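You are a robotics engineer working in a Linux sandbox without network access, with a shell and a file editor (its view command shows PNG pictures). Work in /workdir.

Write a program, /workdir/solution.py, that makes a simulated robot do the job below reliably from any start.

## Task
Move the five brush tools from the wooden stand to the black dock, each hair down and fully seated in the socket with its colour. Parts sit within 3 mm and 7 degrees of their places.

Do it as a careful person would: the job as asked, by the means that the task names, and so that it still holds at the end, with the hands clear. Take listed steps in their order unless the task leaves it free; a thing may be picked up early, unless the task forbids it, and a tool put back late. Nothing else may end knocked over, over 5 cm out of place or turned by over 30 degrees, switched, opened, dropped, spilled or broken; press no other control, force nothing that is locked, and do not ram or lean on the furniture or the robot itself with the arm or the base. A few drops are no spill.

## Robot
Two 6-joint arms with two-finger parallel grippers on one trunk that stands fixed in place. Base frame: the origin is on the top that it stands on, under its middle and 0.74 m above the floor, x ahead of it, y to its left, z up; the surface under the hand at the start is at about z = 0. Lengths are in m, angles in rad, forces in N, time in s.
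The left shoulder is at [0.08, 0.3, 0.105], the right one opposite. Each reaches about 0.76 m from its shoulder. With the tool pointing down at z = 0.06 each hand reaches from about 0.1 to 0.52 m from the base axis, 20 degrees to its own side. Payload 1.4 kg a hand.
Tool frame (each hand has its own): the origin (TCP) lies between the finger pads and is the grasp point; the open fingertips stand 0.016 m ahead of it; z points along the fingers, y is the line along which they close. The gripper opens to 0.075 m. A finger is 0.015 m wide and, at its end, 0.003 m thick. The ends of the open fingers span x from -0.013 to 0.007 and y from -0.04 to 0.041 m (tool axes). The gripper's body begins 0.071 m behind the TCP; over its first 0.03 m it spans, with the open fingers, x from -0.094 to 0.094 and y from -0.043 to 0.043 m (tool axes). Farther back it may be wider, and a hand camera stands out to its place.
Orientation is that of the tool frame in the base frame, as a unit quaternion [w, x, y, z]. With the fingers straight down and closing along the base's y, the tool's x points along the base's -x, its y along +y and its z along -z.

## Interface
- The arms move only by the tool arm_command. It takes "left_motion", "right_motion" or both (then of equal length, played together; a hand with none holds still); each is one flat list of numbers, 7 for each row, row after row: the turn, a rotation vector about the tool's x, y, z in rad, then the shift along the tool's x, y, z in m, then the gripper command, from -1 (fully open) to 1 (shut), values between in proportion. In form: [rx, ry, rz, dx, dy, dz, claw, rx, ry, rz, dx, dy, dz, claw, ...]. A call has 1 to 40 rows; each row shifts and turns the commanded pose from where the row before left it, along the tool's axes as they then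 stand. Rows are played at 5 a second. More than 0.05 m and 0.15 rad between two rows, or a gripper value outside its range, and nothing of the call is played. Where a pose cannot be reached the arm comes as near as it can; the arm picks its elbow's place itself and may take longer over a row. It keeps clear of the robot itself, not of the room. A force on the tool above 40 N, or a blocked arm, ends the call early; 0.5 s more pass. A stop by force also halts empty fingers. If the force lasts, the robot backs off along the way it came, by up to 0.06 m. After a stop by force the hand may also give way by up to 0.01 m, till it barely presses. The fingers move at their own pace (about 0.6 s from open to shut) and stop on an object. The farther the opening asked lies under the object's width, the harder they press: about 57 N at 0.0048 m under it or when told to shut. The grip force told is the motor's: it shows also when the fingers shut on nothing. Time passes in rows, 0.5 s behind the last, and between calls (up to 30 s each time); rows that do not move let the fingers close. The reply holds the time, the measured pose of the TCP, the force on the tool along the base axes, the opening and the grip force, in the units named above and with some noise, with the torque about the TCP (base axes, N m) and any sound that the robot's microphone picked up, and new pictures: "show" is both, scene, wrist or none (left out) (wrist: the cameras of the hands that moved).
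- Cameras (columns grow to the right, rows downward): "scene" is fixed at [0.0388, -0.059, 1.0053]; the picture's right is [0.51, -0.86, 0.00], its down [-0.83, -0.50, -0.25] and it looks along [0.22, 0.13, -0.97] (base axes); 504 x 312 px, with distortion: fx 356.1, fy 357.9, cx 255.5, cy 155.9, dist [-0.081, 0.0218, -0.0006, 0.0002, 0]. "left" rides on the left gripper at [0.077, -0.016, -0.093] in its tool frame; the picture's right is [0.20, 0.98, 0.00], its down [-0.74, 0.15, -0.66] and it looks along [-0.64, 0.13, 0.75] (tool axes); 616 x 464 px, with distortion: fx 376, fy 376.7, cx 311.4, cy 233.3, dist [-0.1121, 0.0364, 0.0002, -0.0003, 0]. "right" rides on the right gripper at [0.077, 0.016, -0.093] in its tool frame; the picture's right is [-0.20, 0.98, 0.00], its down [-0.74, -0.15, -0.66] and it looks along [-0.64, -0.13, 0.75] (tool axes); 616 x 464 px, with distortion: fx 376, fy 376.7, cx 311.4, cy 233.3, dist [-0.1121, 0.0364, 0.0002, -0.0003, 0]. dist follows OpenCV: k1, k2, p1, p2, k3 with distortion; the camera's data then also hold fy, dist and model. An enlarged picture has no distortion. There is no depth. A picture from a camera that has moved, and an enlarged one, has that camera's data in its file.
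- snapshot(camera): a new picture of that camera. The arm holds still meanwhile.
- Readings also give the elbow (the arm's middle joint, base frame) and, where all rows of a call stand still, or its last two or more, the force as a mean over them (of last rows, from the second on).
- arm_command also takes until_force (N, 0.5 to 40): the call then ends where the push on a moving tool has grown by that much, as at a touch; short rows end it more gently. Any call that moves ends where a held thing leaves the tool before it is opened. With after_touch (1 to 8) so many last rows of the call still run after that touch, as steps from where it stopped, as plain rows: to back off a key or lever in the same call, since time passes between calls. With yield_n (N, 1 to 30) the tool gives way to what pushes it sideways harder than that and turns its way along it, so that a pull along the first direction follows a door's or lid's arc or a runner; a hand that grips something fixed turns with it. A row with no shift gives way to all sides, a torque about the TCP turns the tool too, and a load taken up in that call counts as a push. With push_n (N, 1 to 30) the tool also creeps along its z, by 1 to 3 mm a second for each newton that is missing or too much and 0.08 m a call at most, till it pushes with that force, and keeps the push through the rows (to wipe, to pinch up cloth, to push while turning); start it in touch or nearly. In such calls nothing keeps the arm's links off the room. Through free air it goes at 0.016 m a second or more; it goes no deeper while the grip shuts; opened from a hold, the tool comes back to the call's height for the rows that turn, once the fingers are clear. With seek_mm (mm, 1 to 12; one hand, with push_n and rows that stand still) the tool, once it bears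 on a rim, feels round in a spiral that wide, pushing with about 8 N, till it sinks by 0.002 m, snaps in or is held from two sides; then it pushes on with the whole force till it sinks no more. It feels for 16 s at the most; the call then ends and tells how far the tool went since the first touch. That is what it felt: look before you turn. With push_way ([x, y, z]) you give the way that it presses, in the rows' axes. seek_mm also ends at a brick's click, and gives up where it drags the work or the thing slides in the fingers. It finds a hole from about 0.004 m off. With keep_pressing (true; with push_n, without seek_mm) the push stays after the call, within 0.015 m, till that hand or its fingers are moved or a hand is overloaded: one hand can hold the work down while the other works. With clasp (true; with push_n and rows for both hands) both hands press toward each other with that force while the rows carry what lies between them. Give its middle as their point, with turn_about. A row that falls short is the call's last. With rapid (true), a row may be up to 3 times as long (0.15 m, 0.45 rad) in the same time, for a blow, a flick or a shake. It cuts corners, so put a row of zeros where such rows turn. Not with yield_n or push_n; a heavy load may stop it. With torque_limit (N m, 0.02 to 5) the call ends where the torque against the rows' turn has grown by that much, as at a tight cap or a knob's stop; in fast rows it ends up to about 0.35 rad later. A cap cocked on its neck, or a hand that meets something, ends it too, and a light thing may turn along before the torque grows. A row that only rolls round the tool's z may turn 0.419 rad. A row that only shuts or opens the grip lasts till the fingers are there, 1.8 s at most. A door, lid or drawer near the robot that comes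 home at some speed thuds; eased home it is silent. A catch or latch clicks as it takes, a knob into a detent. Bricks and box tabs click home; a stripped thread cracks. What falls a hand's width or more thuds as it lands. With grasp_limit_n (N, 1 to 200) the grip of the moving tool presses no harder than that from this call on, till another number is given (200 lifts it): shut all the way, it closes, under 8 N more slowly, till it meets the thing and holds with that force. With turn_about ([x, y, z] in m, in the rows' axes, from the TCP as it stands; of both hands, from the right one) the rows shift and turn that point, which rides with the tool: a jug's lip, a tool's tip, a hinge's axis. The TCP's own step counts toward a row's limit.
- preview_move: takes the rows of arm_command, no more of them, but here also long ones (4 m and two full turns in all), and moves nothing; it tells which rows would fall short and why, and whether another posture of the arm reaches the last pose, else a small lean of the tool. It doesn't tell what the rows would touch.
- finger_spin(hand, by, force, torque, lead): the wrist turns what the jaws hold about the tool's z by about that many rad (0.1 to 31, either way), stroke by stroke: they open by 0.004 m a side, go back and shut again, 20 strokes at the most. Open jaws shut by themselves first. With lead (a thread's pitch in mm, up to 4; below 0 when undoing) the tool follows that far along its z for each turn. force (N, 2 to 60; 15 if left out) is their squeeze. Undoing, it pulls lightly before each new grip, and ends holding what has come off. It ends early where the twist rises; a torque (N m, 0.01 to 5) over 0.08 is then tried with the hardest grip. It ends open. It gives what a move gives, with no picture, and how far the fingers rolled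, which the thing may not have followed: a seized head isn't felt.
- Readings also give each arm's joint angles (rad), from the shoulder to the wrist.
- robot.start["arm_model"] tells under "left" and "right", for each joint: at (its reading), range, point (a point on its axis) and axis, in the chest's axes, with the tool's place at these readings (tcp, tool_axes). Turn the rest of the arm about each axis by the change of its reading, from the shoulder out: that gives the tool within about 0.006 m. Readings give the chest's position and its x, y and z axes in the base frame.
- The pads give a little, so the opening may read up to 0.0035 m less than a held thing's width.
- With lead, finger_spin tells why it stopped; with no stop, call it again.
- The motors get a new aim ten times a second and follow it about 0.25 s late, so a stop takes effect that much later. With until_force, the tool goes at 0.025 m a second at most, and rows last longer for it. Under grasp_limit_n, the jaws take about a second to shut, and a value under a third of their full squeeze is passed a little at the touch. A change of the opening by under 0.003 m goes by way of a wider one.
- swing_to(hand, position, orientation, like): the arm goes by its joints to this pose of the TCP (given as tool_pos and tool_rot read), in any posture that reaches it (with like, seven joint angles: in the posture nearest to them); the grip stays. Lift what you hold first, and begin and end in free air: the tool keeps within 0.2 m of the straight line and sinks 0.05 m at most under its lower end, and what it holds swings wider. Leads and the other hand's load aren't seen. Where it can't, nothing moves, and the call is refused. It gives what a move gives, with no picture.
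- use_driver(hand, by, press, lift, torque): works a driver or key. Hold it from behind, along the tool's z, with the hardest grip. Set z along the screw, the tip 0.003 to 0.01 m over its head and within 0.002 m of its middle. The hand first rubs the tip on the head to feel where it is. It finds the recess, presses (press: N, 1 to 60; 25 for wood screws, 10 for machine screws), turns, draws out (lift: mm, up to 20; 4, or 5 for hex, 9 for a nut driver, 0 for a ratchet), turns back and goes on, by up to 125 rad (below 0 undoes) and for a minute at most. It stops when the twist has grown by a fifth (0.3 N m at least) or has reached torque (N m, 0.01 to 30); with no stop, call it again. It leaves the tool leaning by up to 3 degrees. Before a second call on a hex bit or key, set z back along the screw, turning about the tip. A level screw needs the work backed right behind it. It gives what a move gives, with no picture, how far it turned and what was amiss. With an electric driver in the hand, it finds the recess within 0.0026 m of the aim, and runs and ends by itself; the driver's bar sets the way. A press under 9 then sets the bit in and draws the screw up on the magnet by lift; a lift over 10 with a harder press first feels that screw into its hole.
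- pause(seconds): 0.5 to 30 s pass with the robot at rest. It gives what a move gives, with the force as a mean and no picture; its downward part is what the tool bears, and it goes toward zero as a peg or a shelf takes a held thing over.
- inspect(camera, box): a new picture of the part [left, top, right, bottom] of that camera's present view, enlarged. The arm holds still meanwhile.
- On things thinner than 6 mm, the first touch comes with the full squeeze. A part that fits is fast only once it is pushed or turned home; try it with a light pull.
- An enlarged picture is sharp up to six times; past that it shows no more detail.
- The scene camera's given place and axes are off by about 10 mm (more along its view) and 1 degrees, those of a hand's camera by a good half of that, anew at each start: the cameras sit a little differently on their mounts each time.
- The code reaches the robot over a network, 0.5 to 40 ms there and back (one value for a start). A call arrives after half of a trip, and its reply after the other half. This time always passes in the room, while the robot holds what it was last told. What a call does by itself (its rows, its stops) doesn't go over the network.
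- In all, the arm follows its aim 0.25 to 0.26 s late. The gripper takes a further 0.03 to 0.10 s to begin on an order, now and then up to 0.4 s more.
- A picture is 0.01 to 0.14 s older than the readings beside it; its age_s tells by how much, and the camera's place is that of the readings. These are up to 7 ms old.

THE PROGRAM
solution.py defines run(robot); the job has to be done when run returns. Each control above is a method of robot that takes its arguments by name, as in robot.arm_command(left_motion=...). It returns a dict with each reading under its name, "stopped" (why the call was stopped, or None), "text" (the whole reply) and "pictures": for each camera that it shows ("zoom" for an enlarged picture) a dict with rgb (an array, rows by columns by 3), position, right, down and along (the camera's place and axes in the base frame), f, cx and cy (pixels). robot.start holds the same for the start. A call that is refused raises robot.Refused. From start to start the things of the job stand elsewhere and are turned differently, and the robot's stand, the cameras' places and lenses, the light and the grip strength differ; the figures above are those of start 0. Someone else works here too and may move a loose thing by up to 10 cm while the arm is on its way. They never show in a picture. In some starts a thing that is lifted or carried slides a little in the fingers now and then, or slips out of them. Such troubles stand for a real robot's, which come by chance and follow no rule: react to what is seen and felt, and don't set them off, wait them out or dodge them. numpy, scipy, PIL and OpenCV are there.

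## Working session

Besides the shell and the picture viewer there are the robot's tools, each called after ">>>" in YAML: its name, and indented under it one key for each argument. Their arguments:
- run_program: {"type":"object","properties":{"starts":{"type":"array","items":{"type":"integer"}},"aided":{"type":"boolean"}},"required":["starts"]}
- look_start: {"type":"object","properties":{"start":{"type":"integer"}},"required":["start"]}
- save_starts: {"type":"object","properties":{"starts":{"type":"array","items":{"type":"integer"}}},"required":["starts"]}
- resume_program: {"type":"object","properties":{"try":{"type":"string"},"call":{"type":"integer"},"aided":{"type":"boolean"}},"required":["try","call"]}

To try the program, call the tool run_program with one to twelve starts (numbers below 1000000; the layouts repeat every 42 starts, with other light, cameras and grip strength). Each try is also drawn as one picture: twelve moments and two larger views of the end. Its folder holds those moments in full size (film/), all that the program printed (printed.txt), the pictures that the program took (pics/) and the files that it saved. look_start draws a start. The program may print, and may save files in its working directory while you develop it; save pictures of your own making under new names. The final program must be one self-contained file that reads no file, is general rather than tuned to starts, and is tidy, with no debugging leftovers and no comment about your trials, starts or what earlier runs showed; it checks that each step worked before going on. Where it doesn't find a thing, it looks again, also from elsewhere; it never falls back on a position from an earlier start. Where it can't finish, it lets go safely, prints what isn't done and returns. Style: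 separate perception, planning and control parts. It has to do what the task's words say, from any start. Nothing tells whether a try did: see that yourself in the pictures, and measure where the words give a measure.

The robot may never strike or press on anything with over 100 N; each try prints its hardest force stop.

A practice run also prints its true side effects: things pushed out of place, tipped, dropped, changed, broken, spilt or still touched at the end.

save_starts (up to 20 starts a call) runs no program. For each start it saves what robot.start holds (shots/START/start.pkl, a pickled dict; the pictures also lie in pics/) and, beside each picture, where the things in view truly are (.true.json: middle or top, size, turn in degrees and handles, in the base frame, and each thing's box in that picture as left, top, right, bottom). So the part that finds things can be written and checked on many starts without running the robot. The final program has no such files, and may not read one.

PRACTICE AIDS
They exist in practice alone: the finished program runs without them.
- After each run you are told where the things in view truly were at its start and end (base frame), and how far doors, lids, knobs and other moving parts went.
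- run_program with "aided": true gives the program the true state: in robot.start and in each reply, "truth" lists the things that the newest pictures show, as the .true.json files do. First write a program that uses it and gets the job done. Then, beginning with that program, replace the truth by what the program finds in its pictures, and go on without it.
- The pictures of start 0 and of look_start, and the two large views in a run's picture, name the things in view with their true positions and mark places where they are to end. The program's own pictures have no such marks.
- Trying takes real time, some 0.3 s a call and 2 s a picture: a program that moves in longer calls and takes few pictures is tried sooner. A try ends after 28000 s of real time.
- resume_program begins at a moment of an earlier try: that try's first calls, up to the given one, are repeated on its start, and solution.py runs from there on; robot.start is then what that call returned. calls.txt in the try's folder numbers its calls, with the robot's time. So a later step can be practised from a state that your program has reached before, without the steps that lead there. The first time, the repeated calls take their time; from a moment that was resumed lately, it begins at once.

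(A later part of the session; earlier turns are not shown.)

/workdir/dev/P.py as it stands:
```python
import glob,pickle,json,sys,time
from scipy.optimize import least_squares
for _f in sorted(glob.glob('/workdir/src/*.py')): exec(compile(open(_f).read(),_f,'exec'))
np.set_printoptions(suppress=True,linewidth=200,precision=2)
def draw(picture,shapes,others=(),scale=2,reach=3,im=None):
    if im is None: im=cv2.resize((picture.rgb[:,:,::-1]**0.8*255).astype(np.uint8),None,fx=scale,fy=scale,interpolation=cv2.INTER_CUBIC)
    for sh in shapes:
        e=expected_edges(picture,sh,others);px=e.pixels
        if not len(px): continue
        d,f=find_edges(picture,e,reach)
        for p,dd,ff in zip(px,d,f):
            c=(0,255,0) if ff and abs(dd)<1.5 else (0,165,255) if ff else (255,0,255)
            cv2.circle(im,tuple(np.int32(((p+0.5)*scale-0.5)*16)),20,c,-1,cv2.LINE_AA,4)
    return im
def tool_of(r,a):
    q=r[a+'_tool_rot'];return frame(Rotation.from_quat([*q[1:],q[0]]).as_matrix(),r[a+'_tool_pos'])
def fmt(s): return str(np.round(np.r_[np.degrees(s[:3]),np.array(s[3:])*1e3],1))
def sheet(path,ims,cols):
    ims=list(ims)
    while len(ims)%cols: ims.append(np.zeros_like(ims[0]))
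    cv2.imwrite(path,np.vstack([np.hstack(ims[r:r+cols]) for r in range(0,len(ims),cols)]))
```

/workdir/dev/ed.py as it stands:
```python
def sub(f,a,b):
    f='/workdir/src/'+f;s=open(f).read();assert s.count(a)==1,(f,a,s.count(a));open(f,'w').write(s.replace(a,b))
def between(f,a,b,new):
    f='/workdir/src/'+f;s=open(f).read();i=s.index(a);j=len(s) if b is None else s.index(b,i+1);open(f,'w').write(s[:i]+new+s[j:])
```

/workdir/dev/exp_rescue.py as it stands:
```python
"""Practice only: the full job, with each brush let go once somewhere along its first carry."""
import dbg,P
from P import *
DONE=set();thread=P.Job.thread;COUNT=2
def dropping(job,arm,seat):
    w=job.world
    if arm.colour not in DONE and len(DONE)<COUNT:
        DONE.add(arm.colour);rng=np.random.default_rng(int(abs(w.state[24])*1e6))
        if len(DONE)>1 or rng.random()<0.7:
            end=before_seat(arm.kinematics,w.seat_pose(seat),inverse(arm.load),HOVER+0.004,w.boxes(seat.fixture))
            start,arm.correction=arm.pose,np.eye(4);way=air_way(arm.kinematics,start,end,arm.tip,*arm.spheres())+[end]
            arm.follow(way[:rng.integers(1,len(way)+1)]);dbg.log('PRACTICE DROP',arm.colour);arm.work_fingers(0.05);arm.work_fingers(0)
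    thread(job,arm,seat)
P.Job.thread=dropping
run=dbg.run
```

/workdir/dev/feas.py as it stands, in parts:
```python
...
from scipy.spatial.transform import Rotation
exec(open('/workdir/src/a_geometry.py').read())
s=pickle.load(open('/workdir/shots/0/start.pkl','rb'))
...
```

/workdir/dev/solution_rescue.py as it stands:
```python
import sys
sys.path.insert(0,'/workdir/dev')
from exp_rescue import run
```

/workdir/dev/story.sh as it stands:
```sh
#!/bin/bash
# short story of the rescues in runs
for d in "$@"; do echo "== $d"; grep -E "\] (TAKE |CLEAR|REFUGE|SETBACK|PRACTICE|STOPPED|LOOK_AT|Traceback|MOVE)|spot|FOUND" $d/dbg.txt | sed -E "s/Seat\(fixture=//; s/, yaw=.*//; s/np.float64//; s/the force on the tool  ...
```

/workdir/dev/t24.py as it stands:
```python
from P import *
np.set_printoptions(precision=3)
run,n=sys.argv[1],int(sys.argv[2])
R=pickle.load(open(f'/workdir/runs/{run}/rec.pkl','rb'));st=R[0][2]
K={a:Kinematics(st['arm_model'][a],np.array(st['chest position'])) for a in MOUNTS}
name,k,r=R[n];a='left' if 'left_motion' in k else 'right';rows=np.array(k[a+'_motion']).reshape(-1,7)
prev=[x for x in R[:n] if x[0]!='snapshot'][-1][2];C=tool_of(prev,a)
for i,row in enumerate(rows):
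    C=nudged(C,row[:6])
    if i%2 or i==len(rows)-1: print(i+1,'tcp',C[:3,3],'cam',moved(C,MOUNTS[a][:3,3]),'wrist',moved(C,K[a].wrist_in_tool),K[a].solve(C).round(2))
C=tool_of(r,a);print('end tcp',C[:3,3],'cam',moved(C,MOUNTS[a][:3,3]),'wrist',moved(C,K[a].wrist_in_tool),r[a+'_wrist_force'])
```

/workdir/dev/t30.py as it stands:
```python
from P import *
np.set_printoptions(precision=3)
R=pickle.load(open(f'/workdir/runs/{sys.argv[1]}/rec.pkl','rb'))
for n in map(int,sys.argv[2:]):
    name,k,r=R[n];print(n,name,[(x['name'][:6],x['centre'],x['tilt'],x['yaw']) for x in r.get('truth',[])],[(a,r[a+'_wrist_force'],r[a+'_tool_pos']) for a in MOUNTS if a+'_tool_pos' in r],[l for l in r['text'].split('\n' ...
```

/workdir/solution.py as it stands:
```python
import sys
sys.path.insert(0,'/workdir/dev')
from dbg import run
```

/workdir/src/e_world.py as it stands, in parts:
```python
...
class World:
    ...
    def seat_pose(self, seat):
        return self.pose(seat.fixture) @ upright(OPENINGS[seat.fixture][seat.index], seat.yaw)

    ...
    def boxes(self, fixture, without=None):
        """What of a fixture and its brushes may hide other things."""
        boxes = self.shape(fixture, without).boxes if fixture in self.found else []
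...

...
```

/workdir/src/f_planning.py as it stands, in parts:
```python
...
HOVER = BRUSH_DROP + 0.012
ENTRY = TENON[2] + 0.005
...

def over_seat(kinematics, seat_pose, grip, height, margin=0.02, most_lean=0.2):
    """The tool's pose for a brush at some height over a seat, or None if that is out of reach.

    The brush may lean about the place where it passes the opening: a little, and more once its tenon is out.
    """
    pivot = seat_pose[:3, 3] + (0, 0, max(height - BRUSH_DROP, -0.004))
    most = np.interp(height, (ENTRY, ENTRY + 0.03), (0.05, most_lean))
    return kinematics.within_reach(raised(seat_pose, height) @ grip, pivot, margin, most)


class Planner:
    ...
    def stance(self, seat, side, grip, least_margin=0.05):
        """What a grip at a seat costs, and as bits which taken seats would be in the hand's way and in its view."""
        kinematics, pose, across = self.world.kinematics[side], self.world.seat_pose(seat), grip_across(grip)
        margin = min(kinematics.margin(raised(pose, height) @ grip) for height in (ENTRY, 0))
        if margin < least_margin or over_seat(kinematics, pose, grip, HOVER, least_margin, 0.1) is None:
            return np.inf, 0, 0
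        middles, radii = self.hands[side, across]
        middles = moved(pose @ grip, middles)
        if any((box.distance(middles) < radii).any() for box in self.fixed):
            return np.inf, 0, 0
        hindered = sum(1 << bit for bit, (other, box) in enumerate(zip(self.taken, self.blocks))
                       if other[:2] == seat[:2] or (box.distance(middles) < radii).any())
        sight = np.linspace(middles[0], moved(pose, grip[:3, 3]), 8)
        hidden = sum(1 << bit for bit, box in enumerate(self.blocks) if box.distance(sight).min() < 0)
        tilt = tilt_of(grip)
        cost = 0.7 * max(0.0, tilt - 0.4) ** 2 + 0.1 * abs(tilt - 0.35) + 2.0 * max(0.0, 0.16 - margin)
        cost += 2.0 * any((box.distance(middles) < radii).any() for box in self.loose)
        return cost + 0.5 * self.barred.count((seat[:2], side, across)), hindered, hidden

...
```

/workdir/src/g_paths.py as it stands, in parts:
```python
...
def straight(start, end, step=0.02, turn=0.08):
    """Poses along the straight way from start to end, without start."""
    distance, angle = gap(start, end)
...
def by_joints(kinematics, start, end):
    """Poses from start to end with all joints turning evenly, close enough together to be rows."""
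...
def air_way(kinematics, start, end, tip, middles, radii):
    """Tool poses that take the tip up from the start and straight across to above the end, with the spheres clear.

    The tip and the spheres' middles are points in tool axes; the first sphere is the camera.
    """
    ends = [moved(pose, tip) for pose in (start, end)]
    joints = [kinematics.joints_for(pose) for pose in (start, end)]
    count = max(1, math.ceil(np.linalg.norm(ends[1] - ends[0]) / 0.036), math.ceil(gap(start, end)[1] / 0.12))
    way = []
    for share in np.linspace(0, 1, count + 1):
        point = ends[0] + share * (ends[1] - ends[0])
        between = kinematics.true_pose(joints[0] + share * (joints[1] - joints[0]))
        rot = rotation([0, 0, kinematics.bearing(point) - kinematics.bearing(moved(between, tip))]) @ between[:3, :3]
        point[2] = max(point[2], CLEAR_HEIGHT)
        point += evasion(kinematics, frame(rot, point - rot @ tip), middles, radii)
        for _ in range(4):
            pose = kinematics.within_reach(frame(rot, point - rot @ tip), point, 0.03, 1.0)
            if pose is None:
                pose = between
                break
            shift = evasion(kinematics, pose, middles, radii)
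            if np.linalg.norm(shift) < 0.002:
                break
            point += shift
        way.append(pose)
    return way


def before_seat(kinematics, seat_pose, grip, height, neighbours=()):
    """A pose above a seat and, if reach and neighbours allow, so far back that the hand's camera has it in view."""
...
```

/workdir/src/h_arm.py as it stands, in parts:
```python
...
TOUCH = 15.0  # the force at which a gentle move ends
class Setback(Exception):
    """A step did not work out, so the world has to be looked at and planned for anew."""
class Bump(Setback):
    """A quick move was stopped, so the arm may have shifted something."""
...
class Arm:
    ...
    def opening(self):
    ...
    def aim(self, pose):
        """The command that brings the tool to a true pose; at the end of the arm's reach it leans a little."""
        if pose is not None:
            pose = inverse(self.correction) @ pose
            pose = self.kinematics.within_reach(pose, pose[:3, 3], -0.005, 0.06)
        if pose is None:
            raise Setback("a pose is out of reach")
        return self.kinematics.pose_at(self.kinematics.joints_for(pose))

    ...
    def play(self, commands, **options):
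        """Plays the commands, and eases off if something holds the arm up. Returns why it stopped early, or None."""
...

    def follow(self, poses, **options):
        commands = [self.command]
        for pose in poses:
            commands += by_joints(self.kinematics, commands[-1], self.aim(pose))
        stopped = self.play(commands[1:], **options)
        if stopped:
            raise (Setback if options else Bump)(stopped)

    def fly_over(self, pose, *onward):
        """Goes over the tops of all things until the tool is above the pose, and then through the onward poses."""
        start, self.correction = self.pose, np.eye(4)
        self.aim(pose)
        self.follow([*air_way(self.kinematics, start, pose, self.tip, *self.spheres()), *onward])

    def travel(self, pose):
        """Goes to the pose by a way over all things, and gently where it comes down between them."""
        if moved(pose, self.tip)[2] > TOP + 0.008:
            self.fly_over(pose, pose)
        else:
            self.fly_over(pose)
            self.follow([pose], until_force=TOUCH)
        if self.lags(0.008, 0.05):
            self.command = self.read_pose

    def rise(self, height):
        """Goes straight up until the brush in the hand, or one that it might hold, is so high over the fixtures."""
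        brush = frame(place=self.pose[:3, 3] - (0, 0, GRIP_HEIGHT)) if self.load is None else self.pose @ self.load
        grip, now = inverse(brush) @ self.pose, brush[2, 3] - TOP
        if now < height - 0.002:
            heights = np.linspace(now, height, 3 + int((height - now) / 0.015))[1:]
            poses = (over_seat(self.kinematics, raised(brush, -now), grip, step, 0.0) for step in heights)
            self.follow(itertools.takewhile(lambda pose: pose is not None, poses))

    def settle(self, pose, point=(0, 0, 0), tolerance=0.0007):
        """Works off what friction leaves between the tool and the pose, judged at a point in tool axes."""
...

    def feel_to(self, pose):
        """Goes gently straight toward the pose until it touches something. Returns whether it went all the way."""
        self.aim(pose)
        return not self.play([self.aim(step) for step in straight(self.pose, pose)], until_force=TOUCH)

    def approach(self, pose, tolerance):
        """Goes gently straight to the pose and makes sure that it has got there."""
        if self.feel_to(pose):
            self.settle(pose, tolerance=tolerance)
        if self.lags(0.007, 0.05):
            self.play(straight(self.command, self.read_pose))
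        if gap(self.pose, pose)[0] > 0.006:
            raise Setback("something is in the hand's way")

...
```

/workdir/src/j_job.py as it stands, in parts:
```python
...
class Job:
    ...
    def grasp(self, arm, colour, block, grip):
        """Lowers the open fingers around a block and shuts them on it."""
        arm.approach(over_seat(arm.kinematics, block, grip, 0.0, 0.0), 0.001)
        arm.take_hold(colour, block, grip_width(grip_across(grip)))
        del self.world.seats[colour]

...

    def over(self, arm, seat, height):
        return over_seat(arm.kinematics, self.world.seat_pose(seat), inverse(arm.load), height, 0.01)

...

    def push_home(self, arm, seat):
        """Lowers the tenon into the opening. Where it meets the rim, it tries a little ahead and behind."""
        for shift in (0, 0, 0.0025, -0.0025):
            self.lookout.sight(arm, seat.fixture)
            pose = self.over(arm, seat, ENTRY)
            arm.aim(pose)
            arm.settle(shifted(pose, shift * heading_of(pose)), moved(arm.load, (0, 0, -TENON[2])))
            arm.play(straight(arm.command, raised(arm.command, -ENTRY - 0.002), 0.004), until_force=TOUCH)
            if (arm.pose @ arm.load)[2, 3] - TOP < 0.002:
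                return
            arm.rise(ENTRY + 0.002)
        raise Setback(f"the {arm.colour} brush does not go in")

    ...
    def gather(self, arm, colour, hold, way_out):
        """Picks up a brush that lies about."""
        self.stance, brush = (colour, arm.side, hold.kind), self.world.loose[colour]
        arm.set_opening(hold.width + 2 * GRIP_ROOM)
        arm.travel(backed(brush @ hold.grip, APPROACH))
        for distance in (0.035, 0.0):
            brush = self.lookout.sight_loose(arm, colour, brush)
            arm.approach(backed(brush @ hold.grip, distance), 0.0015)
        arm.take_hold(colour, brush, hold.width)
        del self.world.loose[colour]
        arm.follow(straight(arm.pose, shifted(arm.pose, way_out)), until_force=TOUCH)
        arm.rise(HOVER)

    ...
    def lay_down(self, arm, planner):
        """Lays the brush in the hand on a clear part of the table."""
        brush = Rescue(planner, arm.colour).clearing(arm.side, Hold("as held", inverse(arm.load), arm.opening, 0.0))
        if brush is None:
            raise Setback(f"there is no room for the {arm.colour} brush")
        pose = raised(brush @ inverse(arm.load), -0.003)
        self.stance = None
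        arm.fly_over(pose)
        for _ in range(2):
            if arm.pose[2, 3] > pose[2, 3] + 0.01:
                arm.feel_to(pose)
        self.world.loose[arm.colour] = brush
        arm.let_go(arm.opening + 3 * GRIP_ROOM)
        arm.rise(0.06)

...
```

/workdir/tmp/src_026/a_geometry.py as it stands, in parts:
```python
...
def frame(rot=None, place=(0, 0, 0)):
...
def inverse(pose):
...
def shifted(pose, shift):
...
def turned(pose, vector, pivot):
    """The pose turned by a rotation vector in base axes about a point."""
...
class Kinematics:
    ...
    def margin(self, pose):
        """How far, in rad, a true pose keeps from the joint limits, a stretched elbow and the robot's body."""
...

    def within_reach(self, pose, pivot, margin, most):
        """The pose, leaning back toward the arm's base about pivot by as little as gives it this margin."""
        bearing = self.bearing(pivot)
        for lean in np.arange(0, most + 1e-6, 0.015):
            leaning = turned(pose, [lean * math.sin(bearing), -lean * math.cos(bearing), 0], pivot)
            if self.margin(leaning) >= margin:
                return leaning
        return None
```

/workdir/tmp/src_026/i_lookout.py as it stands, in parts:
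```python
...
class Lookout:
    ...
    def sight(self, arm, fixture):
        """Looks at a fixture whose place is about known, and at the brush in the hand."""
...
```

View /workdir/runs/028_start39/o119.jpg

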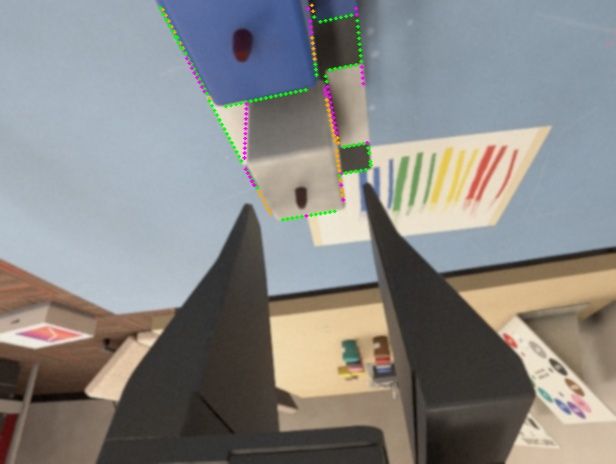

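```bash
cd /workdir/dev; export OMP_NUM_THREADS=1 OPENBLAS_NUM_THREADS=1; cat > /tmp/e4.py <<'E'
from ed import *
between('a_geometry.py','    def within_reach(',None,'''    def within_reach(self, pose, pivot, most, margin=0.025):
        """The pose, leaning back toward the arm's base about pivot by as little as gives it this margin.

        If no lean does, it is the one that comes nearest, or None if that is not near.
        """
        bearing, least, nearest = self.bearing(pivot), margin - 0.03, None
        for lean in np.arange(0, most + 1e-6, 0.015):
            leaning = turned(pose, [lean * math.sin(bearing), -lean * math.cos(bearing), 0], pivot)
            room = self.margin(leaning)
            if room >= margin:
                return leaning
            if room > least + 0.002:
                least, nearest = room, leaning
        return nearest
''')
sub('f_planning.py','height, margin=0.02, most_lean=0.2):','height, margin=0.025, most_lean=0.2):')
sub('f_planning.py','pivot, margin, most)','pivot, most, margin)')
sub('f_planning.py','HOVER, least_margin, 0.1)','HOVER, least_margin + 0.03, 0.1)')
sub('g_paths.py','point, 0.03, 1.0)','point, 1.0, 0.03)')
sub('h_arm.py','pose[:3, 3], -0.005, 0.06)','pose[:3, 3], 0.045, 0.012)')
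sub('h_arm.py','grip, step, 0.0) for','grip, step) for')
sub('j_job.py','grip, 0.0, 0.0), 0.001)','grip, 0.0), 0.001)')
sub('j_job.py','grip, step, 0.0) for','grip, step) for')
between('j_job.py','    def over(self','    def push_home','''    def over(self, arm, seat, height, shift=(0, 0)):
        """The tool's pose for the brush in the hand over a seat, or shifted from there along the seat's axes."""
        pose = over_seat(arm.kinematics, self.world.seat_pose(seat) @ frame(place=(*shift, 0)), inverse(arm.load), height)
        if pose is None:
            raise Setback(f"the {seat.fixture} is out of reach")
        return pose

    def thread(self, arm, seat):
        """Brings the brush's hair and shaft down through the opening. Where they meet the rim, it tries beside."""
        neighbours = self.world.boxes(seat.fixture)
        arm.travel(before_seat(arm.kinematics, self.world.seat_pose(seat), inverse(arm.load), HOVER + 0.004, neighbours))
        for shift in ((0, 0), (0, 0), (0, 0.003), (0, -0.003), (0.005, 0), (-0.005, 0)):
            self.lookout.sight(arm, seat.fixture)
            way = [self.over(arm, seat, height, share * np.array(shift))
                   for height, share in ((HOVER - 0.003, 1), (0.06, 1), (0.045, 1), (0.03, 0), (ENTRY, 0))]
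            arm.follow(way[:1])
            arm.settle(way[0], arm.tip, 0.0015)
            if not arm.play([arm.aim(pose) for pose in way[1:]], until_force=TOUCH):
                return
            arm.rise(HOVER)
        raise Setback(f"the {arm.colour} brush does not find the opening")

''')
sub('j_job.py','''            pose = self.over(arm, seat, ENTRY)
            arm.aim(pose)
''','''            pose = self.over(arm, seat, ENTRY)
''')
E
python - < /tmp/e4.py; grep -n "within_reach\|over_seat(" ../src/*.py *.py | cut -c1-170
```

```text
../src/a_geometry.py:189:    def within_reach(self, pose, pivot, most, margin=0.025):
../src/f_planning.py:46:def over_seat(kinematics, seat_pose, grip, height, margin=0.025, most_lean=0.2):
../src/f_planning.py:53:    return kinematics.within_reach(raised(seat_pose, height) @ grip, pivot, most, margin)
../src/f_planning.py:87:        if margin < least_margin or over_seat(kinematics, pose, grip, HOVER, least_margin + 0.03, 0.1) is None:
../src/g_paths.py:51:            pose = kinematics.within_reach(frame(rot, point - rot @ tip), point, 1.0, 0.03)
../src/g_paths.py:69:        pose = over_seat(kinematics, spot, grip, height)
../src/g_paths.py:72:    return over_seat(kinematics, seat_pose, grip, height)
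../src/h_arm.py:72:            pose = self.kinematics.within_reach(pose, pose[:3, 3], 0.045, 0.012)
../src/h_arm.py:138:            poses = (over_seat(self.kinematics, raised(brush, -now), grip, step) for step in heights)
../src/j_job.py:24:        arm.approach(over_seat(arm.kinematics, block, grip, 0.0), 0.001)
../src/j_job.py:35:        above, around = (over_seat(arm.kinematics, block, grip, step) for step in (height, 0.025))
../src/j_job.py:43:        pose = over_seat(arm.kinematics, self.world.seat_pose(seat) @ frame(place=(*shift, 0)), inverse(arm.load), height)
waytest.py:33:            go(a,before_seat(k,sp,g,HOVER+.004 if held else 0.06),inverse(g) if held else None,'%s s%d q%d t%d'%(a,si,q,np.degrees(t)));at[a]=over_seat(k,sp
waytest.py:40:        go(m.side,before_seat(k,src,m.grip,0.06),tag='pick');at[m.side]=over_seat(k,src,m.grip,HOVER,0.0);del w.seats[m.colour]
waytest.py:42:        at[m.side]=over_seat(k,w.seat_pose(m.target),m.grip,0.03,0.0)
```

```bash
cd /workdir/dev; export OMP_NUM_THREADS=1 OPENBLAS_NUM_THREADS=1; cat > /tmp/e5.py <<'E'
from ed import *
between('h_arm.py','    def follow(self','    def fly_over','''    def commands(self, poses):
        """Commands, close enough together to be rows, that lead through true poses."""
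        commands = [self.command]
        for pose in poses:
            commands += by_joints(self.kinematics, commands[-1], self.aim(pose))
        return commands[1:]

    def follow(self, poses):
        stopped = self.play(self.commands(poses))
        if stopped:
            raise Bump(stopped)

    def feel_along(self, poses):
        """Goes gently through the poses until it touches something. Returns whether it went all the way."""
        return not self.play(self.commands(poses), until_force=TOUCH)

''')
between('h_arm.py','    def feel_to(self','    def approach','')
sub('h_arm.py','if self.feel_to(pose):','if self.feel_along(straight(self.pose, pose)):')
sub('h_arm.py','''            self.follow([pose], until_force=TOUCH)''','''            if not self.feel_along(straight(self.pose, pose)):
                raise Setback("something is in the hand's way")''')
sub('j_job.py','arm.feel_to(pose)','arm.feel_along(straight(arm.pose, pose))')
sub('j_job.py','if not arm.play([arm.aim(pose) for pose in way[1:]], until_force=TOUCH):','if arm.feel_along(way[1:]):')
sub('j_job.py','''        arm.follow(straight(arm.pose, shifted(arm.pose, way_out)), until_force=TOUCH)
''','''        if not arm.feel_along(straight(arm.pose, shifted(arm.pose, way_out))):
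            raise Setback(f"the {colour} brush is caught on something")
''')
E
python - < /tmp/e5.py; sed -i 's/HOVER,0.0)/HOVER)/g; s/0.03,0.0)/0.03)/' waytest.py; (python plantest.py 0 21 > ../tmp/pl_a.txt & python plantest.py 21 42 > ../tmp/pl_b.txt; wait); diff <(cat ../tmp/pl_old_?.txt | sed 's/ [0-9]*s$//') <(cat ../tmp/pl_?.txt | sed 's/ [0-9]*s$//'); head -2 ../tmp/pl_a.txt; python waytest.py 0 42 random
```

```text
28c28
< 27 OK 5 bR25| gL40| yL30| rL20| wR40- leaf 0.117
---
> 27 OK 5 wR40- bR55- gL40| yL30| rL20| leaf 0.117
0 OK 6 yL20| rL20| bR30| wL20|>d2 wR20| gL20| leaf 0.128 10s
1 OK 5 yR20- rR20| gR20- wR20| bR20- leaf 0.135 11s
8 True 0 [  0.032   0.058   0.01    0.206   0.027   0.117 -41.   ] ['right s3 q2 t14 pole 0.032 sh 0.059 leaf 0.276']
18 True 0 [  0.032   0.058   0.019   0.2     0.021   0.159 -41.   ] ['right s4 q2 t29 pole 0.034 sh 0.189 leaf 0.206', 'right s4 q2 t35 pole 0.032 sh 0.058 leaf 0.328']
moves 0.0 min [  0.032   0.048   0.003   0.09    0.015   0.046 -43.   ]
```

```bash
cd /workdir/dev; cp solution_rescue.py ../solution.py
```

```text
(no output)
```

>>> run_program:
  starts: [32,18,19,22,25,38,27,2]
  aided: true

```text
start 32: the program ran to its end; ended at 781 s after 322 calls; force stops 0; side effects: none; picture: runs/029_start32/film.png
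truly, at the start (base frame, m): yellow brush tool middle [0.203, 0.174, 0.071], turned -32.0 degrees; blue brush tool middle [0.189, 0.046, 0.071], turned -117.0 degrees; red brush tool middle [0.233, 0.105, 0.071], turned 13.0 degrees; white brush tool middle [0.159, 0.115, 0.071], turned -87.0 degrees; green brush tool middle [0.263, 0.036, 0.071], turned -7.0 degrees; leaflet middle [0.464, -0.185, 0.133], turned -77.0 degrees; drying stand middle [0.204, 0.093, 0.041], turned -67.0 degrees
truly, at the end (base frame, m): yellow brush tool middle [0.275, -0.182, 0.071], turned 90.0 degrees; blue brush tool middle [0.275, -0.298, 0.071], turned 90.0 degrees; red brush tool middle [0.275, -0.124, 0.071], turned 90.0 degrees; white brush tool middle [0.275, -0.356, 0.071], turned 89.0 degrees; green brush tool middle [0.275, -0.24, 0.071], turned 90.0 degrees; drying stand middle [0.203, 0.093, 0.041], turned -67.0 degrees; leaflet middle [0.482, -0.179, 0.133], turned -82.0 degrees
Trying again: the yellow brush has slipped out of the fingers
Trying again: something is in the hand's way
Trying again: something is in the hand's way
Trying again: the yellow brush does not lie where it seemed to
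Trying again: the red brush has slipped out of the fingers
Trying again: the dock is not where it was
All five brushes are seated in their sockets.
real 1014 s setbacks 6

start 18: the program ran to its end; ended at 389 s after 169 calls; force stops 0; side effects: none; picture: runs/029_start18/film.png
truly, at the start (base frame, m): yellow brush tool middle [0.302, 0.123, 0.071], turned -73.0 degrees; blue brush tool middle [0.207, 0.036, 0.071], turned -158.0 degrees; red brush tool middle [0.279, 0.052, 0.071], turned -28.0 degrees; white brush tool middle [0.23, 0.107, 0.071], turned -128.0 degrees; green brush tool middle [0.256, -0.02, 0.071], turned -48.0 degrees; leaflet middle [0.597, -0.26, 0.133], turned -88.0 degrees; drying stand middle [0.249, 0.062, 0.041], turned -108.0 degrees
truly, at the end (base frame, m): yellow brush tool middle [0.325, -0.232, 0.071], turned -90.0 degrees; blue brush tool middle [0.325, -0.348, 0.071], turned 90.0 degrees; red brush tool middle [0.118, -0.255, 0.014], turned -161.0 degrees; white brush tool middle [0.325, -0.406, 0.071], turned 90.0 degrees; green brush tool middle [0.325, -0.29, 0.071], turned -90.0 degrees; drying stand middle [0.249, 0.062, 0.041], turned -108.0 degrees
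Trying again: the red brush has slipped out of the fingers
Not in the dock: red
real 504 s setbacks 1

start 19: the program ran to its end; ended at 689 s after 369 calls; force stops 1, the hardest at 40 N; side effects: none; picture: runs/029_start19/film.png
truly, at the start (base frame, m): yellow brush tool middle [0.187, 0.181, 0.071], turned -28.0 degrees; blue brush tool middle [0.181, 0.052, 0.071], turned -113.0 degrees; red brush tool middle [0.221, 0.114, 0.071], turned 17.0 degrees; white brush tool middle [0.147, 0.119, 0.071], turned -83.0 degrees; green brush tool middle [0.255, 0.047, 0.071], turned -3.0 degrees; leaflet middle [0.515, -0.18, 0.133], turned -92.0 degrees; drying stand middle [0.193, 0.1, 0.041], turned -63.0 degrees
truly, at the end (base frame, m): yellow brush tool middle [0.275, -0.182, 0.071], turned 90.0 degrees; blue brush tool middle [0.275, -0.298, 0.071], turned -90.0 degrees; red brush tool middle [0.275, -0.124, 0.071], turned 90.0 degrees; white brush tool middle [0.275, -0.356, 0.071], turned -90.0 degrees; green brush tool middle [0.275, -0.24, 0.071], turned -90.0 degrees; drying stand middle [0.193, 0.1, 0.041], turned -63.0 degrees; leaflet middle [0.515, -0.18, 0.133], turned -92.0 degrees
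Trying again: the yellow brush has slipped out of the fingers
Trying again: the yellow brush does not go in
Trying again: the yellow brush does not go in
Trying again: the yellow brush does not go in
Trying again: the yellow brush does not go in
Trying again: the yellow brush does not go in
Trying again: stopped in row 40 (right hand): the force on the tool passed its limit at 40 N (the readings are from after the stop); the commanded pose is now the measured one
Trying again: the yellow brush has slipped out of the fingers
All five brushes are seated in their sockets.
real 999 s setbacks 8

start 22: the program ran to its end; ended at 611 s after 286 calls; force stops 0; side effects: none; picture: runs/029_start22/film.png
truly, at the start (base frame, m): yellow brush tool middle [0.376, 0.252, 0.071], turned -78.0 degrees; blue brush tool middle [0.273, 0.174, 0.071], turned -163.0 degrees; red brush tool middle [0.347, 0.184, 0.071], turned -33.0 degrees; white brush tool middle [0.303, 0.243, 0.071], turned -133.0 degrees; green brush tool middle [0.317, 0.115, 0.071], turned -53.0 degrees; drying stand middle [0.317, 0.196, 0.041], turned -113.0 degrees; leaflet middle [0.558, -0.161, 0.133], turned -93.0 degrees
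truly, at the end (base frame, m): yellow brush tool middle [0.325, -0.132, 0.071], turned 90.0 degrees; blue brush tool middle [0.325, -0.248, 0.071], turned 90.0 degrees; red brush tool middle [0.325, -0.074, 0.071], turned -90.0 degrees; white brush tool middle [0.325, -0.306, 0.071], turned -90.0 degrees; green brush tool middle [0.325, -0.19, 0.071], turned -89.0 degrees; drying stand middle [0.317, 0.196, 0.041], turned -113.0 degrees
Trying again: the yellow brush has slipped out of the fingers
Trying again: something is in the hand's way
Trying again: the green brush has slipped out of the fingers
All five brushes are seated in their sockets.
real 799 s setbacks 3

start 25: the program ran to its end; ended at 883 s after 331 calls; force stops 0; side effects: none; picture: runs/029_start25/film.png
truly, at the start (base frame, m): yellow brush tool middle [0.398, 0.177, 0.071], turned -65.0 degrees; blue brush tool middle [0.316, 0.078, 0.071], turned -150.0 degrees; red brush tool middle [0.385, 0.103, 0.071], turned -20.0 degrees; white brush tool middle [0.329, 0.151, 0.071], turned -120.0 degrees; green brush tool middle [0.372, 0.029, 0.071], turned -40.0 degrees; drying stand middle [0.354, 0.109, 0.041], turned -100.0 degrees; leaflet middle [0.607, -0.105, 0.133], turned -75.0 degrees
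truly, at the end (base frame, m): yellow brush tool middle [0.023, 0.201, 0.014], turned -159.0 degrees; blue brush tool middle [0.275, -0.248, 0.071], turned -90.0 degrees; red brush tool middle [0.275, -0.074, 0.071], turned -91.0 degrees; white brush tool middle [0.275, -0.306, 0.071], turned -91.0 degrees; green brush tool middle [0.275, -0.19, 0.071], turned -90.0 degrees; drying stand middle [0.354, 0.109, 0.041], turned -100.0 degrees
Trying again: the yellow brush has slipped out of the fingers
Trying again: the red brush has slipped out of the fingers
Not in the dock: yellow
real 999 s setbacks 2

start 38: the program ran to its end; ended at 679 s after 316 calls; force stops 0; side effects: none; picture: runs/029_start38/film.png
truly, at the start (base frame, m): yellow brush tool middle [0.425, 0.236, 0.071], turned -70.0 degrees; blue brush tool middle [0.334, 0.143, 0.071], turned -155.0 degrees; red brush tool middle [0.406, 0.163, 0.071], turned -25.0 degrees; white brush tool middle [0.353, 0.215, 0.071], turned -125.0 degrees; green brush tool middle [0.387, 0.09, 0.071], turned -45.0 degrees; drying stand middle [0.375, 0.171, 0.041], turned -105.0 degrees; leaflet middle [0.634, -0.164, 0.133], turned -107.0 degrees
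truly, at the end (base frame, m): yellow brush tool middle [0.325, -0.132, 0.071], turned 90.0 degrees; blue brush tool middle [0.325, -0.248, 0.071], turned -90.0 degrees; red brush tool middle [0.325, -0.074, 0.071], turned -90.0 degrees; white brush tool middle [0.325, -0.306, 0.071], turned -90.0 degrees; green brush tool middle [0.325, -0.19, 0.071], turned 90.0 degrees; drying stand middle [0.375, 0.171, 0.041], turned -105.0 degrees
Trying again: the yellow brush has slipped out of the fingers
Trying again: the green brush has slipped out of the fingers
Trying again: the green brush does not lie where it seemed to
All five brushes are seated in their sockets.
real 828 s setbacks 3

start 27: the program ran to its end; ended at 490 s after 233 calls; force stops 0; side effects: none; picture: runs/029_start27/film.png
truly, at the start (base frame, m): yellow brush tool middle [0.365, 0.209, 0.071], turned -26.0 degrees; blue brush tool middle [0.364, 0.08, 0.071], turned -111.0 degrees; red brush tool middle [0.402, 0.144, 0.071], turned 19.0 degrees; white brush tool middle [0.328, 0.145, 0.071], turned -81.0 degrees; green brush tool middle [0.438, 0.078, 0.071], turned -1.0 degrees; drying stand middle [0.374, 0.128, 0.041], turned -61.0 degrees; leaflet middle [0.658, -0.08, 0.133], turned -85.0 degrees
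truly, at the end (base frame, m): yellow brush tool middle [0.325, -0.132, 0.071], turned -90.0 degrees; blue brush tool middle [0.325, -0.248, 0.071], turned -90.0 degrees; red brush tool middle [0.325, -0.074, 0.071], turned -90.0 degrees; white brush tool middle [0.325, -0.306, 0.071], turned -90.0 degrees; green brush tool middle [0.325, -0.19, 0.071], turned -90.0 degrees; drying stand middle [0.374, 0.128, 0.041], turned -61.0 degrees
Trying again: the yellow brush has slipped out of the fingers
Trying again: the green brush has slipped out of the fingers
All five brushes are seated in their sockets.
real 591 s setbacks 2

start 2: the program ran to its end; ended at 449 s after 228 calls; force stops 0; side effects: none; picture: runs/029_start2/film.png
truly, at the start (base frame, m): yellow brush tool middle [0.419, 0.221, 0.071], turned -75.0 degrees; blue brush tool middle [0.321, 0.137, 0.071], turned -160.0 degrees; red brush tool middle [0.394, 0.151, 0.071], turned -30.0 degrees; white brush tool middle [0.347, 0.208, 0.071], turned -130.0 degrees; green brush tool middle [0.369, 0.08, 0.071], turned -50.0 degrees; drying stand middle [0.364, 0.161, 0.041], turned -110.0 degrees; leaflet middle [0.641, -0.069, 0.133], turned -85.0 degrees
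truly, at the end (base frame, m): yellow brush tool middle [0.325, -0.132, 0.071], turned -90.0 degrees; blue brush tool middle [0.325, -0.248, 0.071], turned 90.0 degrees; red brush tool middle [0.325, -0.074, 0.071], turned -91.0 degrees; white brush tool middle [0.325, -0.306, 0.071], turned 90.0 degrees; green brush tool middle [0.325, -0.19, 0.071], turned -90.0 degrees; drying stand middle [0.364, 0.161, 0.041], turned -110.0 degrees
Trying again: the blue brush has slipped out of the fingers
All five brushes are seated in their sockets.
real 554 s setbacks 1
```

```bash
cd /workdir; dev/story.sh runs/029_start32 runs/029_start18 runs/029_start19 runs/029_start22 runs/029_start25 runs/029_start38
```

```text
== runs/029_start32
(4 looks) 10 MOVE (yellow, right, 1, 25, dock, 1) | 22 DROP yellow | (7 looks) 44 FOUND True ([0.306, -0.036, 0.018],  | 44 TAKE left (deep, 100, w 0.028 cost 0.59) | 54 SETBACK in gather : something is in the hands way | (3 looks) 63 FOUND True ([0.304, -0.033, 0.018],  | 63 TAKE right (deep, -90, w 0.036 cost 1.27) | 70 STOPPED row 2 (right hand): force | 70 SETBACK in gather : something is in the hands way | (4 looks) 80 FOUND True ([0.303, -0.035, 0.018],  | 80 TAKE right (shallow, -80, w 0.036 cost 1.33) | 85 SETBACK in sight_loose : the yellow brush does not lie where it seemed to | (4 looks) 95 FOUND True ([0.305, -0.037, 0.018],  | 95 TAKE left (shallow, 100, w 0.028 cost 1.43) | 111 REFUGE (inf, None) | 111 CLEARING ([0.254, 0.33, 0.018],  | (3 looks) 124 FOUND True ([0.252, 0.332, 0.018],  | 124 TAKE left (deep, 50, w 0.028 cost 1.23) | 135 REFUGE (0.51, dock, index=1 | 151 MOVE (red, right, 0, 20, dock, 0) | 164 DROP red | (8 looks) 189 FOUND True ([0.139, -0.123, 0.014],  | 189 TAKE right (deep, 100, w 0.036 cost 0.02) | 201 REFUGE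 (inf, None) | 201 CLEARING ([0.18, -0.411, 0.014],  | (3 looks) 212 FOUND True ([0.189, -0.416, 0.014],  | 212 TAKE right (deep, 70, w 0.036 cost 0.06) | 223 REFUGE (0.86, dock, index=0 | 229 SETBACK in sight : the dock is not where it was | (1 looks) 232 REFUGE (1.33, dock, index=0 | 245 MOVE (green, right, 0, 20, dock, 2) | 269 MOVE (white, right, 0, 20, dock, 4) | 294 MOVE (blue, right, 1, 20, dock, 3) | 319 MOVE None | (1 looks) 321 MOVE None | 
== runs/029_start18
(4 looks) 10 MOVE (yellow, right, 0, 30, dock, 1) | 33 MOVE (red, right, 1, 20, dock, 0) | 42 STOPPED row 15 (right hand): the held thing left the tool | (16 looks) 82 FOUND True ([0.114, -0.246, 0.014],  | 82 TAKE None None | 82 MOVE (green, right, 0, 20, dock, 2) | 102 MOVE (white, right, 0, 20, dock, 4) | 125 MOVE (blue, right, 1, 20, dock, 3) | 148 MOVE None | (4 looks) 159 MOVE None | (4 looks) 168 FOUND True ([0.112, -0.245, 0.014],  | 168 TAKE None None | 168 MOVE None | 
== runs/029_start19
(5 looks) 13 MOVE (blue, right, 0, 20, dock, 0) | 35 MOVE (yellow, right, 1, 30, dock, 1) | 44 DROP yellow | (7 looks) 67 FOUND True ([0.161, 0.208, 0.103],  | 67 TAKE right (deep, 80, w 0.028 cost 0.23) | 76 REFUGE (inf, None) | 76 CLEARING ([0.174, -0.41, 0.018],  | (3 looks) 87 FOUND True ([0.181, -0.403, 0.018],  | 87 TAKE right (deep, 70, w 0.028 cost 0.22) | 96 REFUGE (1.55, stand, index=4 | 123 SETBACK in push_home : the yellow brush does not go in | 124 REFUGE (1.87, stand, index=4 | 151 SETBACK in push_home : the yellow brush does not go in | 152 REFUGE (2.38, stand, index=4 | 178 SETBACK in push_home : the yellow brush does not go in | 179 REFUGE (2.91, stand, index=4 | 204 SETBACK in push_home : the yellow brush does not go in | 205 REFUGE (3.41, stand, index=4 | 228 STOPPED row 5 (right hand): force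 | 229 SETBACK in push_home : the yellow brush does not go in | 230 REFUGE (3.91, stand, index=4 | 230 CLEARING ([0.174, -0.37, 0.018],  | 231 STOPPED row 40 (right hand): the force on the tool passed its limit at 40 N (the readings are from after the stop) | (1 looks) 233 STOPPED row 3 (right hand): the held thing left the tool | (7 looks) 252 FOUND True ([0.098, -0.539, 0.014],  | 252 TAKE right (deep, 60, w 0.036 cost 0.13) | 263 REFUGE (1.16, dock, index=1 | 277 MOVE (green, right, 1, 20, dock, 2) | 297 MOVE (white, right, 1, 30, dock, 4) | 319 MOVE (blue, right, 1, 20, dock, 3) | 340 MOVE (red, right, 0, 20, dock, 0) | 364 MOVE None | (2 looks) 368 MOVE None | 
== runs/029_start22
(4 looks) 10 MOVE (yellow, left, 0, 30, dock, 1) | 20 DROP yellow | (8 looks) 44 FOUND True ([0.133, 0.022, 0.018],  | 44 TAKE left (deep, -80, w 0.028 cost 0.02) | 50 STOPPED row 2 (left hand): force | 50 SETBACK in gather : something is in the hands way | (3 looks) 59 FOUND True ([0.139, 0.015, 0.014],  | 59 TAKE right (deep, 70, w 0.036 cost 0.78) | 73 REFUGE (0.86, dock, index=1 | 89 MOVE (green, right, 1, 25, dock, 2) | 101 STOPPED row 1 (right hand): the held thing left the tool | (7 looks) 119 FOUND True ([0.187, -0.13, 0.018],  | 119 TAKE right (deep, -90, w 0.028 cost -0.00) | 128 REFUGE (inf, None) | 128 CLEARING ([0.22, -0.291, 0.018],  | (3 looks) 139 FOUND True ([0.222, -0.293, 0.018],  | 139 TAKE right (deep, 50, w 0.028 cost 0.23) | 150 REFUGE (1.20, stand, index=2 | 163 MOVE (white, left, 0, 20, dock, 0) | 188 MOVE (blue, right, 1, 35, dock, 3) | 214 MOVE (green, right, 0, 25, dock, 2) | 235 MOVE (white, right, 0, 20, dock, 4) | 256 MOVE (red, left, 0, 20, dock, 0) | 282 MOVE None | (1 looks) 285 MOVE None | 
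== runs/029_start25
(4 looks) 10 MOVE (yellow, left, 0, 25, dock, 1) | 21 DROP yellow | (38 looks) 128 FOUND True ([0.031, 0.189, 0.014],  | 128 TAKE None None | 128 MOVE (red, left, 0, 20, dock, 0) | 138 DROP red | (7 looks) 160 FOUND True ([0.174, -0.006, 0.018],  | 160 TAKE left (deep, 100, w 0.028 cost 0.02) | 170 REFUGE (inf, None) | 170 CLEARING ([0.294, 0.33, 0.018],  | (3 looks) 184 FOUND True ([0.299, 0.327, 0.018],  | 184 TAKE left (deep, 50, w 0.028 cost 0.23) | 195 REFUGE (1.00, dock, index=0 | 211 MOVE (green, right, 1, 20, dock, 2) | 239 MOVE (white, left, 1, 20, stand, 2) | 260 MOVE (blue, right, 0, 20, dock, 3) | 284 MOVE (white, right, 1, 20, dock, 4) | 310 MOVE None | (4 looks) 320 MOVE None | (3 looks) 329 FOUND True ([0.029, 0.187, 0.014],  | 329 TAKE None None | 329 MOVE None | 
== runs/029_start38
(4 looks) 10 MOVE (yellow, left, 0, 30, dock, 1) | 20 DROP yellow | (8 looks) 43 FOUND True ([0.314, 0.002, 0.018],  | 43 TAKE left (deep, 130, w 0.028 cost 0.68) | 56 REFUGE (inf, None) | 56 CLEARING ([0.214, 0.15, 0.018],  | (3 looks) 68 FOUND True ([0.218, 0.155, 0.018],  | 68 TAKE left (deep, 60, w 0.028 cost 0.22) | 78 REFUGE (1.16, dock, index=1 | 90 STOPPED row 4 (left hand): force | 118 MOVE (green, right, 1, 30, dock, 2) | 130 DROP green | (7 looks) 150 FOUND True ([0.182, -0.093, 0.055],  | 150 TAKE left (deep, -110, w 0.028 cost 0.13) | 153 SETBACK in sight_loose : the green brush does not lie where it seemed to | (4 looks) 165 FOUND True ([0.189, -0.085, 0.014],  | 165 TAKE right (deep, 100, w 0.036 cost 0.02) | 176 REFUGE (inf, None) | 176 CLEARING ([0.22, -0.251, 0.014],  | (3 looks) 187 FOUND True ([0.222, -0.252, 0.014],  | 187 TAKE right (deep, 50, w 0.036 cost 0.23) | 198 REFUGE (1.00, dock, index=2 | 211 MOVE (blue, right, 0, 35, dock, 3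) | 233 MOVE (white, left, 0, 20, dock, 0) | 260 MOVE (white, right, 0, 20, dock, 4) | 282 MOVE (red, left, 0, 20, dock, 0) | 310 MOVE None | (2 looks) 315 MOVE None | 
```

```bash
cd /workdir; sed -n '/^\[96 /,/^\[111 /p' runs/029_start19/dbg.txt | cut -c1-170; sed -n '/^\[230 /,/^\[233 /p' runs/029_start19/dbg.txt | cut -c1-170; cd dev; python t30.py 029_start19 106 107; python t24.py 029_start19 231 | tail -22
```

```text
[96 240]     play r 9 z 0.1417 lag [-0.1 -0.2  0.1  0.7 -1.9 -0. ] [0.0, -0.2, -0.4] 0.027 
[96 240] SET_DOWN
[96 240] REFUGE (1.556606558638233, Seat(fixture='stand', index=4, yaw=np.float64(3.141592653589793)))
[96 240] PLACE
[96 240] THREAD
[98 252]     play r 44 z 0.1910 lag [ 0.1  0.3  0.1 -0.2 -0.8  0. ] [2.3, 0.4, 0.5] 0.027 
[98 252] SIGHT stand
[99 252]   held [ 0.  -8.9  0.3  0.6 -1.2 -0.6] lean 8.7 [([0.207, 0.002, 0.162], 0)]
[99 252]   fixture 0.91 81 [-0.2 -0.4  0.5  0.7 -2.6 -1.5]
[100 253]     play r 2 z 0.1749 lag [ 0.2 -0.5 -0.2 -0.5  0.3  0.1] [-0.4, -0.8, -0.3] 0.027 
[100 253]   settled [-0.4  1.1  0.3] 0.6
[101 256]     play r 4 z 0.1202 lag [ 0.1  0.2  0.3 -0.1 -1.1  1.2] [-0.1, -0.1, 1.3] 0.027 {'until_force': 15.0}
[101 256] PUSH_HOME
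[101 256] SIGHT stand
[102 256]   held [ 0.1  0.1 -0.1 -2.4 -0.   2.3] lean 0.3 [([0.18, 0.045, 0.089], 9)]
[102 256]   fixture 0.83 142 [-0.1 -0.2  0.1 -0.3  2.4 -0. ]
[103 259]     play r 1 z 0.1176 lag [ 0.  -0.   0.   0.2 -0.7  0.1] [-0.8, 0.5, 0.3] 0.027 
[104 259]     play r 1 z 0.1183 lag [ 0.2  0.   0.1  0.2 -0.6  0.4] [-0.9, -0.9, -0.6] 0.027 
[104 259]   settled [-0.1  0.4  0.1] 0.2
[105 261]     play r 5 z 0.1061 lag [-0.2 -1.5 -0.6 -0.3  3.1  7. ] [-1.8, 1.8, 3.9] 0.027 {'until_force': 15.0}
[106 262]     play r 2 z 0.1201 lag [-0.3  0.1  0.2 -0.2 -1.   0.5] [0.3, 0.1, -1.5] 0.027 
[106 262] SIGHT stand
[107 262]   held [ 0.4 -0.   0.   0.4  0.2 -0.3] lean 1.6 [([0.182, 0.049, 0.089], 8)]
[107 262]   fixture 0.78 141 [ 0.   0.   0.1  0.  -0.1  1. ]
[108 265]     play r 1 z 0.1188 lag [-0.1  0.1  0.1  0.8 -0.2  0.7] [-1.5, -0.3, -1.2] 0.027 
[109 265]     play r 1 z 0.1186 lag [-0.1 -0.2 -0.   1.3 -0.4  0.8] [0.1, 1.1, -0.1] 0.027 
[110 266]     play r 1 z 0.1178 lag [-0.   0.1  0.2  0.6 -1.6  0.3] [0.1, -0.7, -1.6] 0.027 
[111 267]     play r 1 z 0.1183 lag [-0.1  0.2  0.3  1.1 -0.9  0.4] [-0.7, 0.4, 0.3] 0.027 
[230 424]     play r 5 z 0.1766 lag [ 0.2  0.2 -0.2 -0.1 -1.1 -2.7] [-0.7, -0.2, -1.1] 0.027 
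[230 424] SET_DOWN
[230 424] REFUGE (3.917139607475076, Seat(fixture='stand', index=4, yaw=np.float64(3.141592653589793)))
[230 424] LAY_DOWN
[230 424] CLEARING ([0.174, -0.37, 0.018], 'axis', [-0.5, -0.87, 0.0], 'xz -1.00')
[231 434] STOPPED stopped in row 40 (right hand): the force on the tool passed its limit at 40 N (the readings are from after the stop); the commanded pose is now the mea
[231 434]     play r 47 z 0.0654 lag [0. 0. 0. 0. 0. 0.] [-1.2, 1.0, -1.1] 0.027 
[231 434] SETBACK in follow : stopped in row 40 (right hand): the force on the tool passed its limit at 40 N (the readings are from after the stop); the commanded pose is
[231 434] TAKE_BACK
[232 437]     play r 8 z 0.1523 lag [ 0.9 -1.3 -0.5  0.4 -2.4 -3. ] [0.2, -0.5, 0.1] 0.0275 
[232 437] SURVEY stand
[232 437] LOOK_AT left 0
[233 438] STOPPED stopped in row 3 (right hand): the held thing left the tool; the commanded pose is now the measured one
106 arm_command [('yellow', [0.182, 0.049, 0.089], 8, -62.0), ('blue b', [0.275, -0.124, 0.071], 0, -91.0), ('red br', [0.221, 0.114, 0.071], 0, 17.0), ('white ', [0.147, 0.119, 0.071], 0, -83.0), ('green ', [0.255, 0.047, 0.071], 0, -3.0), ('drying', [0.193, 0.1, 0.041], 0, -63.0), ('leafle', [0.515, -0.18, 0.133], 0, -92.0)] [('left', [0.2, -0.4, -0.7], [0.1973, 0.44, 0.2558]), ('right', [0.3, 0.1, -1.5], [0.1898, 0.0287, 0.1153])] []
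107 snapshot [('yellow', [0.182, 0.049, 0.089], 8, -62.0), ('blue b', [0.275, -0.124, 0.071], 0, -91.0), ('red br', [0.221, 0.114, 0.071], 0, 17.0), ('white ', [0.147, 0.119, 0.071], 0, -83.0), ('green ', [0.255, 0.047, 0.071], 0, -3.0), ('drying', [0.193, 0.1, 0.041], 0, -63.0), ('leafle', [0.515, -0.18, 0.133], 0, -92.0)] [] []
2 tcp [0.187 0.025 0.224] cam [ 0.223 -0.09   0.2  ] wrist [ 0.265 -0.08   0.336] [ 0.82 -0.01  1.69  0.99  0.52 -0.84]
4 tcp [0.193 0.014 0.225] cam [ 0.218 -0.105  0.209] wrist [ 0.27  -0.088  0.341] [ 0.79 -0.01  1.66  1.05  0.55 -0.75]
6 tcp [0.199 0.002 0.225] cam [ 0.213 -0.119  0.218] wrist [ 0.276 -0.096  0.344] [ 0.76 -0.    1.64  1.11  0.58 -0.67]
8 tcp [ 0.206 -0.01   0.225] cam [ 0.208 -0.132  0.227] wrist [ 0.282 -0.105  0.346] [ 0.72  0.    1.62  1.16  0.62 -0.59]
10 tcp [ 0.213 -0.023  0.223] cam [ 0.203 -0.144  0.235] wrist [ 0.288 -0.117  0.347] [ 0.68  0.01  1.61  1.2   0.65 -0.5 ]
12 tcp [ 0.221 -0.038  0.221] cam [ 0.199 -0.156  0.243] wrist [ 0.295 -0.13   0.346] [ 0.63  0.01  1.61  1.24  0.68 -0.42]
14 tcp [ 0.229 -0.054  0.217] cam [ 0.196 -0.167  0.25 ] wrist [ 0.301 -0.145  0.344] [ 0.57  0.    1.62  1.27  0.72 -0.34]
16 tcp [ 0.236 -0.071  0.214] cam [ 0.193 -0.177  0.257] wrist [ 0.307 -0.163  0.341] [ 0.51 -0.    1.64  1.3   0.75 -0.25]
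18 tcp [ 0.244 -0.09   0.209] cam [ 0.19  -0.186  0.263] wrist [ 0.312 -0.183  0.338] [ 0.44 -0.01  1.66  1.33  0.78 -0.17]
20 tcp [ 0.25  -0.111  0.205] cam [ 0.189 -0.196  0.269] wrist [ 0.315 -0.206  0.333] [ 0.35 -0.02  1.69  1.36  0.82 -0.1 ]
22 tcp [ 0.256 -0.134  0.2  ] cam [ 0.188 -0.205  0.273] wrist [ 0.317 -0.231  0.328] [ 0.26 -0.04  1.72  1.38  0.85 -0.02]
24 tcp [ 0.26  -0.159  0.195] cam [ 0.188 -0.214  0.277] wrist [ 0.316 -0.259  0.323] [ 0.16 -0.05  1.75  1.41  0.88  0.06]
26 tcp [ 0.262 -0.184  0.19 ] cam [ 0.19  -0.224  0.281] wrist [ 0.311 -0.288  0.318] [ 0.05 -0.07  1.79  1.43  0.91  0.13]
28 tcp [ 0.261 -0.211  0.185] cam [ 0.192 -0.235  0.283] wrist [ 0.303 -0.319  0.312] [-0.08 -0.09  1.83  1.46  0.95  0.2 ]
30 tcp [ 0.258 -0.238  0.181] cam [ 0.195 -0.247  0.285] wrist [ 0.291 -0.35   0.308] [-0.21 -0.11  1.86  1.48  0.98  0.28]
32 tcp [ 0.25  -0.266  0.182] cam [ 0.184 -0.269  0.286] wrist [ 0.256 -0.391  0.301] [-0.43 -0.18  1.95  1.5   0.91  0.25]
34 tcp [ 0.239 -0.293  0.182] cam [ 0.167 -0.292  0.281] wrist [ 0.211 -0.428  0.285] [-0.7  -0.23  2.06  1.52  0.79  0.14]
36 tcp [ 0.242 -0.321  0.128] cam [ 0.189 -0.307  0.237] wrist [ 0.212 -0.447  0.24 ] [-0.77 -0.15  2.18  1.32  0.91  0.3 ]
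38 tcp [ 0.236 -0.343  0.074] cam [ 0.205 -0.318  0.189] wrist [ 0.203 -0.461  0.195] [-0.84 -0.08  2.3   1.13  1.03  0.45]
40 tcp [ 0.223 -0.357  0.045] cam [ 0.211 -0.329  0.163] wrist [ 0.186 -0.469  0.171] [-0.93 -0.04  2.37  1.04  1.1   0.57]
end tcp [ 0.226 -0.331  0.072] cam [ 0.204 -0.315  0.191] wrist [ 0.194 -0.457  0.184] [-1.2, 1.0, -1.1]
```

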